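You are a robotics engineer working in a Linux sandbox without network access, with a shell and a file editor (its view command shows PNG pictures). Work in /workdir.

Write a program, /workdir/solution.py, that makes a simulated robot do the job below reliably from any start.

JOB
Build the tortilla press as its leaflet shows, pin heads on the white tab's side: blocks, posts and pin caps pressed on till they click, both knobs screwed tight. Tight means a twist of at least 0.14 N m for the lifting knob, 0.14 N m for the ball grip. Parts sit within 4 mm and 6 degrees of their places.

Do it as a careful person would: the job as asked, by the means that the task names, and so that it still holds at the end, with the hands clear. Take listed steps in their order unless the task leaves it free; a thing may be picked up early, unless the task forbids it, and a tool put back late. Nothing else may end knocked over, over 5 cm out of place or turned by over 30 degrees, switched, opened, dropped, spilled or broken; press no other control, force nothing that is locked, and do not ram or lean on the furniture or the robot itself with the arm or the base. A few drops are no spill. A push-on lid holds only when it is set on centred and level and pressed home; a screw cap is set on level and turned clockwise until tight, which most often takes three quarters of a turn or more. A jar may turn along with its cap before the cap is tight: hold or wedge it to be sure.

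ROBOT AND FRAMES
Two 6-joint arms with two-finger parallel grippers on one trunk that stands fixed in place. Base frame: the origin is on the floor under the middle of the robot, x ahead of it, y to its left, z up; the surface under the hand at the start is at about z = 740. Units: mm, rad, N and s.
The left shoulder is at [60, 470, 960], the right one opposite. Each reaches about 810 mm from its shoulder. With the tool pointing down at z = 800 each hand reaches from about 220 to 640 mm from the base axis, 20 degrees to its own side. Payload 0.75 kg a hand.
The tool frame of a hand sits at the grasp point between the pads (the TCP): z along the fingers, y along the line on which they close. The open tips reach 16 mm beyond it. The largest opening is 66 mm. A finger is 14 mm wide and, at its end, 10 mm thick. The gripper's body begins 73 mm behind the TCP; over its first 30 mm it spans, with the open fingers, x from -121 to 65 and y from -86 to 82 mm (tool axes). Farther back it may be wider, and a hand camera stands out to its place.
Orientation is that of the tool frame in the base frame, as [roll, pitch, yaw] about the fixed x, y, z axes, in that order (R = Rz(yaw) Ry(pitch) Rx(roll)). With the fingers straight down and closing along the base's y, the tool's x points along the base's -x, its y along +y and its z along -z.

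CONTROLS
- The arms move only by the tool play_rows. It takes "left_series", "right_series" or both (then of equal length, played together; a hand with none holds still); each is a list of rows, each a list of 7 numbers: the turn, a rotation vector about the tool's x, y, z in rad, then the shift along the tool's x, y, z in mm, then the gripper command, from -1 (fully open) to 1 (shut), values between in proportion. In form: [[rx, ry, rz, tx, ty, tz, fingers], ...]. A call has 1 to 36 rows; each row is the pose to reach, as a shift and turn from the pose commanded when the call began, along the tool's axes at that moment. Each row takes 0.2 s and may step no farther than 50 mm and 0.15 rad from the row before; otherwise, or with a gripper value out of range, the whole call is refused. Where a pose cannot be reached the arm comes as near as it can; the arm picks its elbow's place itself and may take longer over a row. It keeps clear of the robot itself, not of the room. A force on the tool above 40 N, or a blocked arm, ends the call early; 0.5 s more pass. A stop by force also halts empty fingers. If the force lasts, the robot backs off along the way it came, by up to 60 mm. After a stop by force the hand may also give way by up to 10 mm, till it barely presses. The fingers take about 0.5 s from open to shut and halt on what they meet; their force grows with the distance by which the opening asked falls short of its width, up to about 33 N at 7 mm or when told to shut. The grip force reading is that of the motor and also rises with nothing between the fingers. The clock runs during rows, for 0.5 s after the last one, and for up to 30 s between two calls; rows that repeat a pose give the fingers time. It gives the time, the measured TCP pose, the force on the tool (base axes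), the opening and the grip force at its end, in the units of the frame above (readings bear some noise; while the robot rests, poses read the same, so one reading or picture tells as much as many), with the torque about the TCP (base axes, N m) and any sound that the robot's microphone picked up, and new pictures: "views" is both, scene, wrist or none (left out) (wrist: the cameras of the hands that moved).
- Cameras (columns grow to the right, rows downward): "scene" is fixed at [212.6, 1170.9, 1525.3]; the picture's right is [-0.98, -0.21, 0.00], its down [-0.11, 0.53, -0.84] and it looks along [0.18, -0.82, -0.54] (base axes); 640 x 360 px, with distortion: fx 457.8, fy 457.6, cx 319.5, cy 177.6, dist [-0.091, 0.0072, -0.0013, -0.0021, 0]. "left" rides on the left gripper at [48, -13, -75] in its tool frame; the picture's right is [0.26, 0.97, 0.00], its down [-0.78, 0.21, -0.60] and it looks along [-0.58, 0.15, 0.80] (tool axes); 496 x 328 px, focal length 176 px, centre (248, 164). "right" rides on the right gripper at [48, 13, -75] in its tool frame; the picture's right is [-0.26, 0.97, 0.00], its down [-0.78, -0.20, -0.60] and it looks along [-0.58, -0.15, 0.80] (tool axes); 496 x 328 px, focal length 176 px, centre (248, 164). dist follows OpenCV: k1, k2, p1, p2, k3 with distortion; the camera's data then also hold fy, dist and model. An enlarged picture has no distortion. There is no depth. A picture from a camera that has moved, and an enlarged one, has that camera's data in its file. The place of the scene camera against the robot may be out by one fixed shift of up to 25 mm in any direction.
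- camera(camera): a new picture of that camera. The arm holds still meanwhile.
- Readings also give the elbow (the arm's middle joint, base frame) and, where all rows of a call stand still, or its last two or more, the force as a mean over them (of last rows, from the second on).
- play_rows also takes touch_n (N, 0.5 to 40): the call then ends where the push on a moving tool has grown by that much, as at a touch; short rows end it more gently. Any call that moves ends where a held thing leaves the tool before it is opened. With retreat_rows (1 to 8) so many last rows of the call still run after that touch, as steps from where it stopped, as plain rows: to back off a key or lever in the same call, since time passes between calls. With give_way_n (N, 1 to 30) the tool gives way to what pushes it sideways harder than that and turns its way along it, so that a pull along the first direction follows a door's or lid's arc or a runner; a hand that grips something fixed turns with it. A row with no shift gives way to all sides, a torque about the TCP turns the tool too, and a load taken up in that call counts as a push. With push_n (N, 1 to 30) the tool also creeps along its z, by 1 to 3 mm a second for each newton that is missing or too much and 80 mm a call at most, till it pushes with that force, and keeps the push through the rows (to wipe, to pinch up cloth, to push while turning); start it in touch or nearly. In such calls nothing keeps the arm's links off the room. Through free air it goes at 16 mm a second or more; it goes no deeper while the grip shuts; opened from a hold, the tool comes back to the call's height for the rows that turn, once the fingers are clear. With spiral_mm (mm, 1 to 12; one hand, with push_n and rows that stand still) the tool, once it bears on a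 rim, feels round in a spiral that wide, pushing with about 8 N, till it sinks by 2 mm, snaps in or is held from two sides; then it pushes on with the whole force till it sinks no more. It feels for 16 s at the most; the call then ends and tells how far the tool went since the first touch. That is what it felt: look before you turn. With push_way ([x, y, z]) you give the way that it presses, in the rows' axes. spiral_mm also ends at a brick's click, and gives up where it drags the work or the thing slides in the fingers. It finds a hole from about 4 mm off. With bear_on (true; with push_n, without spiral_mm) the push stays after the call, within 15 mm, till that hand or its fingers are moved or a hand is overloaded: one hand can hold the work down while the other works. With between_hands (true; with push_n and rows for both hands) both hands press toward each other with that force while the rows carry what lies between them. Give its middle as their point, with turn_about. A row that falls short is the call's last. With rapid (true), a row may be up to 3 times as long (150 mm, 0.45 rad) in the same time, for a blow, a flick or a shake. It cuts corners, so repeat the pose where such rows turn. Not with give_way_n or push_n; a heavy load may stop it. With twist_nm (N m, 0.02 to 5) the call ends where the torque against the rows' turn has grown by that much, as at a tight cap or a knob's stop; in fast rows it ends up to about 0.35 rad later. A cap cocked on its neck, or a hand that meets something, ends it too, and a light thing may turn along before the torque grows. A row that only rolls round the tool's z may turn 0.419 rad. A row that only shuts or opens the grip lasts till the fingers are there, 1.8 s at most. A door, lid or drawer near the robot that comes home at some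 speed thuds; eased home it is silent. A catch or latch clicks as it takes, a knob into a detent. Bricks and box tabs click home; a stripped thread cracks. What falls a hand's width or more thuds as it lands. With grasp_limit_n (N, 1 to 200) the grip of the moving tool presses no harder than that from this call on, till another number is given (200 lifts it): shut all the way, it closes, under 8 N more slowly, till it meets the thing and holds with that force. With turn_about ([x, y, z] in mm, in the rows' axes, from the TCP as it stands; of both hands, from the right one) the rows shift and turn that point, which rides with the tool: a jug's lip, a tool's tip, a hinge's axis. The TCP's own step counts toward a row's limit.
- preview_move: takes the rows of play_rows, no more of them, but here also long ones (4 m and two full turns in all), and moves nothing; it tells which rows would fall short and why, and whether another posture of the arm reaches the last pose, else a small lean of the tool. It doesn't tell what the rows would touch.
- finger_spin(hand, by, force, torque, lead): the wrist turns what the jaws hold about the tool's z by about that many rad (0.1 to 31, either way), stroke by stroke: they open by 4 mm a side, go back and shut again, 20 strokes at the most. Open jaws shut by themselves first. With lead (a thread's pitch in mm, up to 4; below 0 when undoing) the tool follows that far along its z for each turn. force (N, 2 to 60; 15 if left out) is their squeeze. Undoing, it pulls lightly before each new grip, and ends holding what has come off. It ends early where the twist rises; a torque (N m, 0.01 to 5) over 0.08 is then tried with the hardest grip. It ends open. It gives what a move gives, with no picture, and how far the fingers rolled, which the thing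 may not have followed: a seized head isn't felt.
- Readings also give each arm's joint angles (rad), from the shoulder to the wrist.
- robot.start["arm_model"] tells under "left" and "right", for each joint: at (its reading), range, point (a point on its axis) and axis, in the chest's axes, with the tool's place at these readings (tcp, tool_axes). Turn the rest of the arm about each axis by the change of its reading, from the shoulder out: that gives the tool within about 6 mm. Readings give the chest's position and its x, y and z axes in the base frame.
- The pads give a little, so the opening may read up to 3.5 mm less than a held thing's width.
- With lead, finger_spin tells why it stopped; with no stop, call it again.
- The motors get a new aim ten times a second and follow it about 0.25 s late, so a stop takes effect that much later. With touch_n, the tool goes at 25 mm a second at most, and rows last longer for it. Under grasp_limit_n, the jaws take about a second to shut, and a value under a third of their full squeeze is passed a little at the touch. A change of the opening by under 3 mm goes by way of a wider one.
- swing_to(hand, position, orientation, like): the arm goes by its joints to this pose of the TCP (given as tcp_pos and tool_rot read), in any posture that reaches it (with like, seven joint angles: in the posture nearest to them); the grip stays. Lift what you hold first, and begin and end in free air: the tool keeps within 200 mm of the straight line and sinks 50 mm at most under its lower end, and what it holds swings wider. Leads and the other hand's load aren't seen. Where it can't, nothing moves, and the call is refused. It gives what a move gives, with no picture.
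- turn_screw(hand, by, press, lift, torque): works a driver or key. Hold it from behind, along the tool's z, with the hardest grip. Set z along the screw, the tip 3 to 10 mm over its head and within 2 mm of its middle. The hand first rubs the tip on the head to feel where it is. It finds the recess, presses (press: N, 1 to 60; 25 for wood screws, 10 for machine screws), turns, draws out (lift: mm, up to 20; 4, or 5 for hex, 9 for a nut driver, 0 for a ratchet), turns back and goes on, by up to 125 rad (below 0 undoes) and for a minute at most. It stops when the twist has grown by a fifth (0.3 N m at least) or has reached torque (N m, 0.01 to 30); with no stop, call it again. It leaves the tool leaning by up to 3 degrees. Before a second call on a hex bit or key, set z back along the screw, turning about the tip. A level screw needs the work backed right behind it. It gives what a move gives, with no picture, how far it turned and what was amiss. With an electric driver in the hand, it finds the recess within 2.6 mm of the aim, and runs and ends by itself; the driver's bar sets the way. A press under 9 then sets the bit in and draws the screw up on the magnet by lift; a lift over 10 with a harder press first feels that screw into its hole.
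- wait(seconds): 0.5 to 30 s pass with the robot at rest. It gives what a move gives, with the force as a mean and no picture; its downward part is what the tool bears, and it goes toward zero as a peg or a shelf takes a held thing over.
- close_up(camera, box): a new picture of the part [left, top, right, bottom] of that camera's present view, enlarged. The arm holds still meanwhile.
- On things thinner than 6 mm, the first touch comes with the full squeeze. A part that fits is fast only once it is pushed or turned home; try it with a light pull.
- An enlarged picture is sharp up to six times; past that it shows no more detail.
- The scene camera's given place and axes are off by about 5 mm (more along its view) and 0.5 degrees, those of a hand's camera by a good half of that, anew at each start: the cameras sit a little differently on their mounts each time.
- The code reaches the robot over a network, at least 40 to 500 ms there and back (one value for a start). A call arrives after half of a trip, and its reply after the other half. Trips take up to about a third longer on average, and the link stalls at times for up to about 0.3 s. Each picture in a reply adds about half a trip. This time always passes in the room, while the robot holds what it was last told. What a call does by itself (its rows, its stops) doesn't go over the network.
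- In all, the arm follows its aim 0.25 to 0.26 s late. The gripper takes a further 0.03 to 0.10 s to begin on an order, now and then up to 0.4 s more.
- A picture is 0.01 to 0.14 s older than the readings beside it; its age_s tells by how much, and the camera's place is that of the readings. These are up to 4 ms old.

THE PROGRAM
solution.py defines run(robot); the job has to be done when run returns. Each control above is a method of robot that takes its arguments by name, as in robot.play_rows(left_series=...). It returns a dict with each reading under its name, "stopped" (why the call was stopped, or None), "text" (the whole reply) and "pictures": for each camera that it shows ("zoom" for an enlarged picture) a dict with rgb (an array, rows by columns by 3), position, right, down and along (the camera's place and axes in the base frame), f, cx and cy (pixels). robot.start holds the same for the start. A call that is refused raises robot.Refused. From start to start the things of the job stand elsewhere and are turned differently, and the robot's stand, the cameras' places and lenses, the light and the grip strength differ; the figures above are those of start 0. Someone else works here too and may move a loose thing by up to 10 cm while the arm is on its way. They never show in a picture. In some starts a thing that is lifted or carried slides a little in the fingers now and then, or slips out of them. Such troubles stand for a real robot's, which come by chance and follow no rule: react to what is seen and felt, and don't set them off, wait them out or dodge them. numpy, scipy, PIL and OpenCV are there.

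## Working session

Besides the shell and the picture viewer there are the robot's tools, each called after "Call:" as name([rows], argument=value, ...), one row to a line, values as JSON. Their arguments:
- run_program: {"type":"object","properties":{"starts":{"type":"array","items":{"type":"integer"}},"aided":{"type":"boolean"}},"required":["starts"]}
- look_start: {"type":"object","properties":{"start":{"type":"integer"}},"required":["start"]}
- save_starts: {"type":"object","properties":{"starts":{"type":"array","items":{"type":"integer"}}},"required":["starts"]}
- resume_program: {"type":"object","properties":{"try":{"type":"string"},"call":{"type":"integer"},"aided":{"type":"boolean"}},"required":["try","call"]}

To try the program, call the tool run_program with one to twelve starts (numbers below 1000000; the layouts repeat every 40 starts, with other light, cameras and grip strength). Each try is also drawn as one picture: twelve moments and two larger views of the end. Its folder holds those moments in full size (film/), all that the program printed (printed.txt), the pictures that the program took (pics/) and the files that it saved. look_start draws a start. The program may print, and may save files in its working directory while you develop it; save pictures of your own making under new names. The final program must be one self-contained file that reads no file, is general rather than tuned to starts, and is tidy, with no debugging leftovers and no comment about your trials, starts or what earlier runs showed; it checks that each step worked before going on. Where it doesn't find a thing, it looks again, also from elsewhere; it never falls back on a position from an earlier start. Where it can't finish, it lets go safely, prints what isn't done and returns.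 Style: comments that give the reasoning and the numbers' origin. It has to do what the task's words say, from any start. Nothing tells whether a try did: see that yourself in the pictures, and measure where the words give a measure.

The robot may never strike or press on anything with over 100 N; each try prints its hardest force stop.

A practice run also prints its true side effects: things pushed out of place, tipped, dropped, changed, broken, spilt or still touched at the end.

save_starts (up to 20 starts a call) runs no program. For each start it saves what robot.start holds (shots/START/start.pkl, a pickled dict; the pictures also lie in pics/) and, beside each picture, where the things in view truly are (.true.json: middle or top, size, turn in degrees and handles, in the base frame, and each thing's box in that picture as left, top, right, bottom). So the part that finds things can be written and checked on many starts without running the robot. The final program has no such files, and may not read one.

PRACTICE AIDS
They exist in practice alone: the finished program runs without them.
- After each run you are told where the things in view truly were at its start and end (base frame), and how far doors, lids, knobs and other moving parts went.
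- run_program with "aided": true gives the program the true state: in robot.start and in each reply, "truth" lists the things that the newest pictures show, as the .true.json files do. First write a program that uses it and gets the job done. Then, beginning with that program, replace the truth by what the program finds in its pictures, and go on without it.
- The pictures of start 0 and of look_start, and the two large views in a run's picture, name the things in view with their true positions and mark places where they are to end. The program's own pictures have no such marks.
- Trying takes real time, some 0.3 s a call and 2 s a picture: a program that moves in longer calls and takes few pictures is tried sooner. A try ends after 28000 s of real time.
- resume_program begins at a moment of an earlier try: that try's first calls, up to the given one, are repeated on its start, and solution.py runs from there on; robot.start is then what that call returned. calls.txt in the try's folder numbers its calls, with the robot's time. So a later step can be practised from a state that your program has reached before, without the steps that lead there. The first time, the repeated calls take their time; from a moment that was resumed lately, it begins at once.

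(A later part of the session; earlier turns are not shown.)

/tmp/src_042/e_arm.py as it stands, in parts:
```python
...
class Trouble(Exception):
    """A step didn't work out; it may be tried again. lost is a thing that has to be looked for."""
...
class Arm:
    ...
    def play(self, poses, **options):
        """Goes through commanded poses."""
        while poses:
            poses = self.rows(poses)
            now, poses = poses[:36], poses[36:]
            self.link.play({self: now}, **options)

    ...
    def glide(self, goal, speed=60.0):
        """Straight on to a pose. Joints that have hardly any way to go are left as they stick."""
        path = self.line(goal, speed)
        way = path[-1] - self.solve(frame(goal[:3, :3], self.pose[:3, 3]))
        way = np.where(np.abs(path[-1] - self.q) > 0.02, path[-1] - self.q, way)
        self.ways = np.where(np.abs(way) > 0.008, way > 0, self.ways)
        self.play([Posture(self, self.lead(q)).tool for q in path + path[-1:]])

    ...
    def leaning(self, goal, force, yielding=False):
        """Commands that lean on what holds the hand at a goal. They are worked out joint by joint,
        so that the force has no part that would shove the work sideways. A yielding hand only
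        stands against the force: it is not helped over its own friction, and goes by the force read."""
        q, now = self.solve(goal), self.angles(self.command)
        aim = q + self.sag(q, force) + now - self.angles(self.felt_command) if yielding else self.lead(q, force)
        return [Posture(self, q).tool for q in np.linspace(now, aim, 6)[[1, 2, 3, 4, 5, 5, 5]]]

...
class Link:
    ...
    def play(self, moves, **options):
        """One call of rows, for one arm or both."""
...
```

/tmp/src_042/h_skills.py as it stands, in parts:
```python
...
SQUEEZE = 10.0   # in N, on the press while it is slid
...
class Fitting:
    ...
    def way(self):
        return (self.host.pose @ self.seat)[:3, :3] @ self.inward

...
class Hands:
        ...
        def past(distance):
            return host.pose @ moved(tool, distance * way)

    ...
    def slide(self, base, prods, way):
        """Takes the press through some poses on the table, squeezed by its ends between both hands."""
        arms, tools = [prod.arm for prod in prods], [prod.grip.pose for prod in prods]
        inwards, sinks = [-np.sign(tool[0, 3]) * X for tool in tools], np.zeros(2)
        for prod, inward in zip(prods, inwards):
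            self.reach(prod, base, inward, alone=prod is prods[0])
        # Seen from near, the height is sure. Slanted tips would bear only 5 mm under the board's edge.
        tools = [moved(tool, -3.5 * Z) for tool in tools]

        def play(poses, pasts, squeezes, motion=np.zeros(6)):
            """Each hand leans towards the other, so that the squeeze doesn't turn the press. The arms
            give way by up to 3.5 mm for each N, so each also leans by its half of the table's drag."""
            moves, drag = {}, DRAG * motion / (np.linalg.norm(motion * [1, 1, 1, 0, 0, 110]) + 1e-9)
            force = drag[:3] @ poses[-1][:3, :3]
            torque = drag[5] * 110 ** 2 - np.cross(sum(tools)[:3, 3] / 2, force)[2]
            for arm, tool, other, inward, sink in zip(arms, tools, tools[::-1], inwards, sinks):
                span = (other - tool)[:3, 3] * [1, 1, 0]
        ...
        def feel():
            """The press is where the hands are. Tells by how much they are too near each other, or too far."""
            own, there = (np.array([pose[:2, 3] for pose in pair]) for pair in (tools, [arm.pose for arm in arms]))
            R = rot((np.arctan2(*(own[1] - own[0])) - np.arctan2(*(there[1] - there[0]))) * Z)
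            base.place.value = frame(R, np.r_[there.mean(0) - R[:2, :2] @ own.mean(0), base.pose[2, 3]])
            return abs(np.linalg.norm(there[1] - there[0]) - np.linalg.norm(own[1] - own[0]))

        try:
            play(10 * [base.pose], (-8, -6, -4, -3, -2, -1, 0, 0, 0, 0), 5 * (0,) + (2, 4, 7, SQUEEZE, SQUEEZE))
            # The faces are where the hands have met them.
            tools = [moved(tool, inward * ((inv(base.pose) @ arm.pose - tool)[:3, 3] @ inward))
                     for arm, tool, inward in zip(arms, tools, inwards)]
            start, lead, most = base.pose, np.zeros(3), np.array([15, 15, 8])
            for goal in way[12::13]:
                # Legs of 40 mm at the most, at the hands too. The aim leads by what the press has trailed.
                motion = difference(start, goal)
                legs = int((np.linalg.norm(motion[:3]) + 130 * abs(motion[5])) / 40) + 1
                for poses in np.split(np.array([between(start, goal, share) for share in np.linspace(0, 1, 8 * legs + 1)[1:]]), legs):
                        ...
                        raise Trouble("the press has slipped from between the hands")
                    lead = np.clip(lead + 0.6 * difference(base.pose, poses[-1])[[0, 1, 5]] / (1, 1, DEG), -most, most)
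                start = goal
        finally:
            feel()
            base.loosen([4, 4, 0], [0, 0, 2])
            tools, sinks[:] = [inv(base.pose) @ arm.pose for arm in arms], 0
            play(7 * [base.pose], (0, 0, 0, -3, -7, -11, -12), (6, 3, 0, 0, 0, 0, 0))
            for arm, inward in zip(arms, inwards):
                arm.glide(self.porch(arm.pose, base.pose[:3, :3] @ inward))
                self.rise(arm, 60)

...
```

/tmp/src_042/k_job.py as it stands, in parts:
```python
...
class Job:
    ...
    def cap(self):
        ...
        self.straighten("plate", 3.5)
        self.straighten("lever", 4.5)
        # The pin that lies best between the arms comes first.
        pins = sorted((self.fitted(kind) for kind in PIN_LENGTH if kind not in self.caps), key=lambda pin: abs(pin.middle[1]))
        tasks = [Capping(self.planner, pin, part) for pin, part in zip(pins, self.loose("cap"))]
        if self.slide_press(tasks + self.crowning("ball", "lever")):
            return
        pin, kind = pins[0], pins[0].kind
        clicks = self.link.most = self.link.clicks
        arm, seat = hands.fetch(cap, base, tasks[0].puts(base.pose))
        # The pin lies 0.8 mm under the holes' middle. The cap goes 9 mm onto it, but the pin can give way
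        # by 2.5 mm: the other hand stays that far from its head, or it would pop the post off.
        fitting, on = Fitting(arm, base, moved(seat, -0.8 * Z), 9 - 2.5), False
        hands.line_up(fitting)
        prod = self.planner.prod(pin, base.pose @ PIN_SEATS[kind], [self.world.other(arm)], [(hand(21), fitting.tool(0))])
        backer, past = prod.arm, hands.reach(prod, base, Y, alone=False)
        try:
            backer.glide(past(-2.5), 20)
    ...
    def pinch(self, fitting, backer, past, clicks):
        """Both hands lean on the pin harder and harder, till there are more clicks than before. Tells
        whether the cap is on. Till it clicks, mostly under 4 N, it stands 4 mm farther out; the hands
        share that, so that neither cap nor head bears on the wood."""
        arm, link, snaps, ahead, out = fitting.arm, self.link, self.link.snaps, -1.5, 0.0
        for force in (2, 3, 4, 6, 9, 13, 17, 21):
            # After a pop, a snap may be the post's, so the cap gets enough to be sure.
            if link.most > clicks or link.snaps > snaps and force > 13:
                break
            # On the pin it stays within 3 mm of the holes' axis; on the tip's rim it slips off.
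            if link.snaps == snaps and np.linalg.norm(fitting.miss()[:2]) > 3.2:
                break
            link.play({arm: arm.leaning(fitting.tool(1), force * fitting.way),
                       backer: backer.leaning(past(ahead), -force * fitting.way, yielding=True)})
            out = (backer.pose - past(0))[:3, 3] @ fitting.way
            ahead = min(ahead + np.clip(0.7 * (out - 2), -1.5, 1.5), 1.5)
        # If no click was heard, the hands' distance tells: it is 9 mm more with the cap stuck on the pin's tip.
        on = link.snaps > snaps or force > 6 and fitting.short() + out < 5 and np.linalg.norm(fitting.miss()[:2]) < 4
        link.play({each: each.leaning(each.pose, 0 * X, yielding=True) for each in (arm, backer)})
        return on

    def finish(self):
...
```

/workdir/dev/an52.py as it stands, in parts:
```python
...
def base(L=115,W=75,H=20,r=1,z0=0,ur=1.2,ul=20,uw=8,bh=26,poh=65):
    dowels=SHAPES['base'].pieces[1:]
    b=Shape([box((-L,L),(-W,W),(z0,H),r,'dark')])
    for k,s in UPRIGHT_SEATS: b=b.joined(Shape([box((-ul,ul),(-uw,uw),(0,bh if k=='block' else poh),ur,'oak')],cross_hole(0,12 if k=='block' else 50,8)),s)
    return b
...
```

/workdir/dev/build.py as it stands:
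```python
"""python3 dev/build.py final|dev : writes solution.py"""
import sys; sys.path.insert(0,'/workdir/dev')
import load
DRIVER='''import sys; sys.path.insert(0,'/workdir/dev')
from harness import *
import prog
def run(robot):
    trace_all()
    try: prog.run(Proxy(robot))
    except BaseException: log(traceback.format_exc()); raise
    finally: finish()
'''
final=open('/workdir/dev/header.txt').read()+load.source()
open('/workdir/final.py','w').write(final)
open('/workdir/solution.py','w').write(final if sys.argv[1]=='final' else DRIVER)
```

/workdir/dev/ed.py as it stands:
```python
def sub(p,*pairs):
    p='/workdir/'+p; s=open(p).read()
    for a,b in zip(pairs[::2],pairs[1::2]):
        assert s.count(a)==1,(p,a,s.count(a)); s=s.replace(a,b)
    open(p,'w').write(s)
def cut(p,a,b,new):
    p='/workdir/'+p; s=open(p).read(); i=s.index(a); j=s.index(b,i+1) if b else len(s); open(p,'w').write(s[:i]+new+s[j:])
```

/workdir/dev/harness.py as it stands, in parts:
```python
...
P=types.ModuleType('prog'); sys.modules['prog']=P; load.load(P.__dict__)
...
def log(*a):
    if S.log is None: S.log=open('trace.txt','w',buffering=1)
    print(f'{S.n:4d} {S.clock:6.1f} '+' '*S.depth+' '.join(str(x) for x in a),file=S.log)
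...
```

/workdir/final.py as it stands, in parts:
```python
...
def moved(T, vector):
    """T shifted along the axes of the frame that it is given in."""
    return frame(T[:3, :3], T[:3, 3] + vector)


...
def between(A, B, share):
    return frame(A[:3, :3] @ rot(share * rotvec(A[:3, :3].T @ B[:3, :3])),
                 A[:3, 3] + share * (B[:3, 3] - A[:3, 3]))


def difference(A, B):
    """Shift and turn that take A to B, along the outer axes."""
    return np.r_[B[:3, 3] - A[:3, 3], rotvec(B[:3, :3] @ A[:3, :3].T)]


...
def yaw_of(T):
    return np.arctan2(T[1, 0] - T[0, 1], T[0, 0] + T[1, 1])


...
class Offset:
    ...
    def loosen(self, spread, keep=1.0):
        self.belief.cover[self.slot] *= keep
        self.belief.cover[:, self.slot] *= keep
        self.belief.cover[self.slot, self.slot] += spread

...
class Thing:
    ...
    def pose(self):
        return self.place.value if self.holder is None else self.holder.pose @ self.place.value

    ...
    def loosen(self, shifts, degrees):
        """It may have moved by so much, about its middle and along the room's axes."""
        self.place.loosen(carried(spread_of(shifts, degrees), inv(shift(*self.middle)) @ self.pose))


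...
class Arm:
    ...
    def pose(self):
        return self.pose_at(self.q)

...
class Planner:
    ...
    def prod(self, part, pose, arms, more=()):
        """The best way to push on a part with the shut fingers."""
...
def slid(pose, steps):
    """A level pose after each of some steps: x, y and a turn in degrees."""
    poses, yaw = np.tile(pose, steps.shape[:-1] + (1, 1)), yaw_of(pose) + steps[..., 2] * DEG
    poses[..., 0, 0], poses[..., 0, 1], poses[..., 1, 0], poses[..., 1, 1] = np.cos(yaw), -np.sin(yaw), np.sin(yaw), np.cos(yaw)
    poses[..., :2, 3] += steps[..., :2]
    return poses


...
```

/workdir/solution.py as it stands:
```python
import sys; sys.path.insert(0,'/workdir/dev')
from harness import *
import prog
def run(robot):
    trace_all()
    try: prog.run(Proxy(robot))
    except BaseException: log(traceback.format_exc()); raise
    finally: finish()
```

```bash
cd /workdir; cat > /tmp/e3.py <<'EOF'
import sys; sys.path.insert(0,'dev')
from ed import *
sub('src/h_skills.py',
'''        arms, tools = [prod.arm for prod in prods], [prod.grip.pose for prod in prods]
        inwards, sinks = [-np.sign(tool[0, 3]) * X for tool in tools], np.zeros(2)
''','''        # Seen from near, the height is sure, so the tips go lower: slanted ones would bear just under the edge.
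        arms, planned = [prod.arm for prod in prods], [moved(prod.grip.pose, -3.5 * Z) for prod in prods]
        inwards, tools, sinks = [-np.sign(tool[0, 3]) * X for tool in planned], list(planned), np.zeros(2)
''',
'''        # Seen from near, the height is sure. Slanted tips would bear only 5 mm under the board's edge.
        tools = [moved(tool, -3.5 * Z) for tool in tools]
''','')
cut('src/h_skills.py','''        try:
            play(10 * [base.pose]''','''            for arm, inward in zip(arms, inwards):
                arm.glide(self.porch''','''        def look():
            """The tips creep along the faces, so each camera tells where its own have got to."""
            for k, arm in enumerate(arms):
                base.loosen([4, 4, 0], [0, 0, 2])
                if self.world.see(arm, base):
                    tools[k] = moved(tools[k], (inv(base.pose) @ arm.pose - tools[k])[1, 3] * Y)
            feel()

        def take_hold():
            """The faces are where the hands meet them."""
            tools[:] = planned
            play(10 * [base.pose], (-8, -6, -4, -3, -2, -1, 0, 0, 0, 0), 5 * (0,) + (2, 4, 7, SQUEEZE, SQUEEZE))
            tools[:] = [moved(tool, inward * ((inv(base.pose) @ arm.pose - tool)[:3, 3] @ inward))
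                        for arm, tool, inward in zip(arms, tools, inwards)]

        def release():
            tools[:], sinks[:] = [inv(base.pose) @ arm.pose for arm in arms], 0
            play(7 * [base.pose], (0, 0, 0, -3, -7, -11, -12), (6, 3, 0, 0, 0, 0, 0))

        try:
            take_hold()
            start, lead, most = base.pose, np.zeros(3), np.array([15, 15, 8])
            for goal in way[12::13]:
                # Legs of 40 mm at the most, at the hands too. The aim leads by what the press has trailed.
                motion = difference(start, goal)
                legs = int((np.linalg.norm(motion[:3]) + 130 * abs(motion[5])) / 40) + 1
                for poses in np.split(np.array([between(start, goal, share) for share in np.linspace(0, 1, 8 * legs + 1)[1:]]), legs):
                    # A tip may creep by 10 mm in a leg, and is 17 mm from the corner.
                    if max(abs(tool - plan)[1, 3] for tool, plan in zip(tools, planned)) > 6:
                        release()
                        take_hold()
                    play([slid(pose, lead) for pose in poses], 8 * [0], 8 * [SQUEEZE], motion)
                    if feel() > 12:
                        raise Trouble("the press has slipped from between the hands")
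                    look()
                    lead = np.clip(lead + 0.6 * difference(base.pose, poses[-1])[[0, 1, 5]] / (1, 1, DEG), -most, most)
                start = goal
        finally:
            feel()
            base.loosen([4, 4, 0], [0, 0, 2])
            release()
''')
sub('src/k_job.py',
'''            link.play({arm: arm.leaning(fitting.tool(1), force * fitting.way),
                       backer: backer.leaning(past(ahead), -force * fitting.way, yielding=True)})
            out =''','''            try:
                link.play({arm: arm.leaning(fitting.tool(1), force * fitting.way),
                           backer: backer.leaning(past(ahead), -force * fitting.way, yielding=True)})
            except Trouble:
                # The hands' aims lie so far past the pin that the robot may halt them. The cap may be on all the same.
                if not arm.load:
                    raise
                break
            out =''',
'''        clicks = self.link.most = self.link.clicks
''','''        clicks = self.link.most = self.link.clicks
''')
EOF
python3 /tmp/e3.py; grep -n "def cap" -A62 src/k_job.py; grep -n "felt_command" src/e_arm.py; grep -n "'slide'\|\"slide\"\|both" dev/harness.py
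```

```text
467:    def cap(self):
468-        hands, base, cap = self.hands, self.base, self.loose("cap")[0]
469-        # Askew, they would leave the fingers no room beside the long pin's end.
470-        self.straighten("plate", 3.5)
471-        self.straighten("lever", 4.5)
472-        # The pin that lies best between the arms comes first.
473-        pins = sorted((self.fitted(kind) for kind in PIN_LENGTH if kind not in self.caps), key=lambda pin: abs(pin.middle[1]))
474-        tasks = [Capping(self.planner, pin, part) for pin, part in zip(pins, self.loose("cap"))]
475-        if self.slide_press(tasks + self.crowning("ball", "lever")):
476-            return
477-        pin, kind = pins[0], pins[0].kind
478-        clicks = self.link.most = self.link.clicks
479-        arm, seat = hands.fetch(cap, base, tasks[0].puts(base.pose))
480-        # The pin lies 0.8 mm under the holes' middle. The cap goes 9 mm onto it, but the pin can give way
481-        # by 2.5 mm: the other hand stays that far from its head, or it would pop the post off.
482-        fitting, on = Fitting(arm, base, moved(seat, -0.8 * Z), 9 - 2.5), False
483-        hands.line_up(fitting)
484-        prod = self.planner.prod(pin, base.pose @ PIN_SEATS[kind], [self.world.other(arm)], [(hand(21), fitting.tool(0))])
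485-        backer, past = prod.arm, hands.reach(prod, base, Y, alone=False)
486-        try:
487-            backer.glide(past(-2.5), 20)
488-            hands.enter(fitting, 5, (1.6, 1.6))
489-            on = self.pinch(fitting, backer, past, clicks)
490-        finally:
491-            # Drawn off again, a cap that may be on would take the pin and the post along.
492-            if arm.load and (on or self.link.most > clicks):
493-                self.caps[kind] = cap
494-                cap.holder, arm.held, arm.load = base, None, None
495-                cap.place.reset(fitting.seat, spread_of(0.7, 0.5))
496-                arm.set_fingers(arm.gap + 6)
497-            backer.glide(past(-14))
498-            hands.rise(backer)
499-        if kind not in self.caps:
500-            raise Trouble(f"the cap doesn't click onto the {kind}")
501-        hands.rise(arm)
502-
503-    def pinch(self, fitting, backer, past, clicks):
504-        """Both hands lean on the pin harder and harder, till there are more clicks than before. Tells
505-        whether the cap is on. Till it clicks, mostly under 4 N, it stands 4 mm farther out; the hands
506-        share that, so that neither cap nor head bears on the wood."""
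507-        arm, link, snaps, ahead, out = fitting.arm, self.link, self.link.snaps, -1.5, 0.0
508-        for force in (2, 3, 4, 6, 9, 13, 17, 21):
509-            # After a pop, a snap may be the post's, so the cap gets enough to be sure.
510-            if link.most > clicks or link.snaps > snaps and force > 13:
511-                break
512-            # On the pin it stays within 3 mm of the holes' axis; on the tip's rim it slips off.
513-            if link.snaps == snaps and np.linalg.norm(fitting.miss()[:2]) > 3.2:
514-                break
515-            try:
516-                link.play({arm: arm.leaning(fitting.tool(1), force * fitting.way),
517-                           backer: backer.leaning(past(ahead), -force * fitting.way, yielding=True)})
518-            except Trouble:
519-                # The hands' aims lie so far past the pin that the robot may halt them. The cap may be on all the same.
520-                if not arm.load:
521-                    raise
522-                break
523-            out = (backer.pose - past(0))[:3, 3] @ fitting.way
524-            ahead = min(ahead + np.clip(0.7 * (out - 2), -1.5, 1.5), 1.5)
525-        # If no click was heard, the hands' distance tells: it is 9 mm more with the cap stuck on the pin's tip.
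526-        on = link.snaps > snaps or force > 6 and fitting.short() + out < 5 and np.linalg.norm(fitting.miss()[:2]) < 4
527-        link.play({each: each.leaning(each.pose, 0 * X, yielding=True) for each in (arm, backer)})
528-        return on
529-
85:        self.command, self.ways, self.trims = self.felt_command, np.ones(6, int), np.zeros((2, 6))
178:        self.felt_command = Posture(self, self.q + posture.sag() - self.strain).tool
231:        self.command = between(self.command, self.felt_command, max(1 / self.rests, 0.15))
301:        aim = q + self.sag(q, force) + now - self.angles(self.felt_command) if yielding else self.lead(q, force)
366:            arm.command = held if stopped else arm.felt_command if fell_short else poses[-1]
138:    trace(P.Finder,'search','lose'); trace(P.Planner,'stroke','slide')
152:        if len(moves)>1: log('both',[(a.side,a.force,a.pose[:3,3].round(1)) for a in moves],*[off(a.fitting) for a in moves if a.held])
```

```bash
cd /workdir; sed -n 140,160p dev/harness.py; python3 dev/build.py dev; (for n in 21 ; do python3 dev/mock.py $n; done > /tmp/m1.txt 2>&1 &  for n in 8 ; do python3 dev/mock.py $n; done > /tmp/m2.txt 2>&1; wait); cat /tmp/m1.txt /tmp/m2.txt | cut -c1-200; grep -A32 SLIDE /tmp/mock/8.txt | cut -c1-200 | tail -22
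```

```text
    def play2(self,poses,**k):
        q0=self.q; c=self.angles(np.array([self.command]+self.rows(poses))); r=play(self,poses,**k)
        S.moves.append(dict(n=S.n,side=self.side,q0=q0,q=self.q,cmd=c,load=self.load and self.load.kind,ok=r,opt=k,F=self.force,strain=self.strain,by=sys._getframe(1).f_code.co_name)); return r
    P.Arm.play=play2
    g=P.Arm.glide
    def glide(self,goal,*a,**k):
        r=g(self,goal,*a,**k); f=self.fitting
        log('glide',self.side,short(goal),'left',P.difference(self.pose,goal)[:3].round(1),'F',self.force,off(f) if f and f.part is self.held else ''); return r
    P.Arm.glide=glide
    lp=P.Link.play
    def lplay(self,moves,**k):
        r=lp(self,moves,**k); by=[x.name for x in traceback.extract_stack()]
        if len(moves)>1: log('both',[(a.side,a.force,a.pose[:3,3].round(1)) for a in moves],*[off(a.fitting) for a in moves if a.held])
        elif 'tighten' in by or 'roll' in by:
            a=next(iter(moves)); log('roll q6',round(a.q[5],3),'cmd',round(a.angles(a.command)[5],3),'twist',round(a.twist,2),'gap',a.gap,'z',a.pose[2,3].round(1),'F',a.force)
        return r
    P.Link.play=lplay
    lv=P.Hands.inspect
    def inspect(self,arm,part,pose): lv(self,arm,part,pose); log('left',part.kind,lies(part))
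    P.Hands.inspect=inspect
    rv=P.Job.review
corner [ 227. -197.] base [386. 165.]
The tortilla press is built.
21 504 1081 cpu 51
corner [ 269. -251.] base [357. 122.]
The tortilla press is built.
8 515 1108 cpu 48
 308  670.8  both [('left', array([0., 0., 0.]), array([416.2, 250.1, 761.7])), ('right', array([0., 0., 0.]), array([416.2,  -6.1, 761.7]))]
 309  673.4  both [('left', array([0., 0., 0.]), array([415.5, 237.6, 761.7])), ('right', array([0., 0., 0.]), array([426.7, -18.4, 761.7]))]
 310  676.0  both [('left', array([0., 0., 0.]), array([414.8, 224.8, 761.7])), ('right', array([0., 0., 0.]), array([437.1, -30.5, 761.7]))]
 311  678.6  both [('left', array([0., 0., 0.]), array([414. , 211.7, 761.7])), ('right', array([0., 0., 0.]), array([447.4, -42.3, 761.7]))]
 312  681.2  both [('left', array([0., 0., 0.]), array([413.1, 198.4, 761.7])), ('right', array([0., 0., 0.]), array([457.6, -53.9, 761.7]))]
 313  683.6  both [('left', array([0., 0., 0.]), array([411. , 210.3, 761.7])), ('right', array([0., 0., 0.]), array([459.6, -65.7, 761.7]))]
 314  685.4  glide left [411.  210.3 791.7]z[-0.08 -0.23 -0.97] left [ 0. -0. -0.] F [0. 0. 0.] 
 315  687.8  glide left [410.9 210.3 851.7]z[-0.08 -0.23 -0.97] left [ 0.1 -0.1  0.1] F [0. 0. 0.] 
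 316  689.6  glide right [459.6 -65.7 791.7]z[-0.16  0.19 -0.97] left [ 0.  0. -0.] F [0. 0. 0.] 
 317  692.0  glide right [459.6 -65.8 851.7]z[-0.16  0.19 -0.97] left [0.1 0.  0. ] F [0. 0. 0.] 
 317  692.0  review 
 317  692.0   overlook  [377.   62.  814.4] 240 (left right)
 317  692.0    travel  right [ 330. -440. 1010.]z[ 0.  0. -1.]
 318  696.4    travel  left [371.1  74.1 973.5]z[ 0.  0. -1.]
 319  699.6    = left
 319  699.6   gap_at_head  left long pin19
 319  699.6    = 1.00
 319  699.6   gap_at_head  left short pin20
 319  699.6    = 1.00
 319  699.6   = left
 319  699.6  reviewed plate hole [0. 0.] tail [0. 0.] lever hole [0. 0.] tail [0. 0.] base [377.  62.] 100.0
 319  699.6 #### step cap
```

```bash
cd /workdir; cat > /tmp/e4.py <<'EOF'
import sys; sys.path.insert(0,'dev')
from ed import *
sub('dev/harness.py',
'''        if len(moves)>1: log('both\'''','''        fr=sys._getframe()
        while fr and not (fr.f_code.co_name=='slide' and 'planned' in fr.f_locals): fr=fr.f_back
        if fr: L=fr.f_locals; log('  creep',[round(float((t-p)[1,3]),1) for t,p in zip(L['tools'],L['planned'])],'base',L['base'].pose[:2,3].round(1),round(np.degrees(P.yaw_of(L['base'].pose)),1))
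        if len(moves)>1: log('both\'''')
EOF
python3 /tmp/e4.py; python3 dev/build.py dev; python3 dev/mock.py 8 | cut -c1-200; grep creep /tmp/mock/8.txt; cp -r src /tmp/src_043
```

```text
corner [ 269. -251.] base [357. 122.]
The tortilla press is built.
8 515 1108 cpu 45
 302  654.6      creep [0.0, 0.0] base [357. 122.] 90.0
 303  656.8     creep [0.0, 0.0] base [357. 122.] 90.0
 304  659.0     creep [0.0, 0.0] base [357. 122.] 90.0
 305  663.4      creep [0.0, 0.0] base [357. 122.] 90.0
 306  665.6     creep [0.0, 0.0] base [357. 122.] 90.0
 307  667.8     creep [0.0, 0.0] base [357. 122.] 90.0
 308  670.8    creep [0.0, 0.0] base [357. 122.] 90.0
 309  673.4    creep [0.0, 0.0] base [357. 122.] 90.0
 310  676.0    creep [-0.0, -0.0] base [362. 107.] 92.5
 311  678.6    creep [-0.0, -0.0] base [367.  92.] 95.0
 312  681.2    creep [-0.0, -0.0] base [372.  77.] 97.5
 313  683.6    creep [-0.0, -0.0] base [377.  62.] 100.0
 314  685.4    creep [-0.0, -0.0] base [377.  62.] 100.0
 315  687.8    creep [-0.0, -0.0] base [377.  62.] 100.0
 316  689.6    creep [-0.0, -0.0] base [377.  62.] 100.0
 317  692.0    creep [-0.0, -0.0] base [377.  62.] 100.0
```

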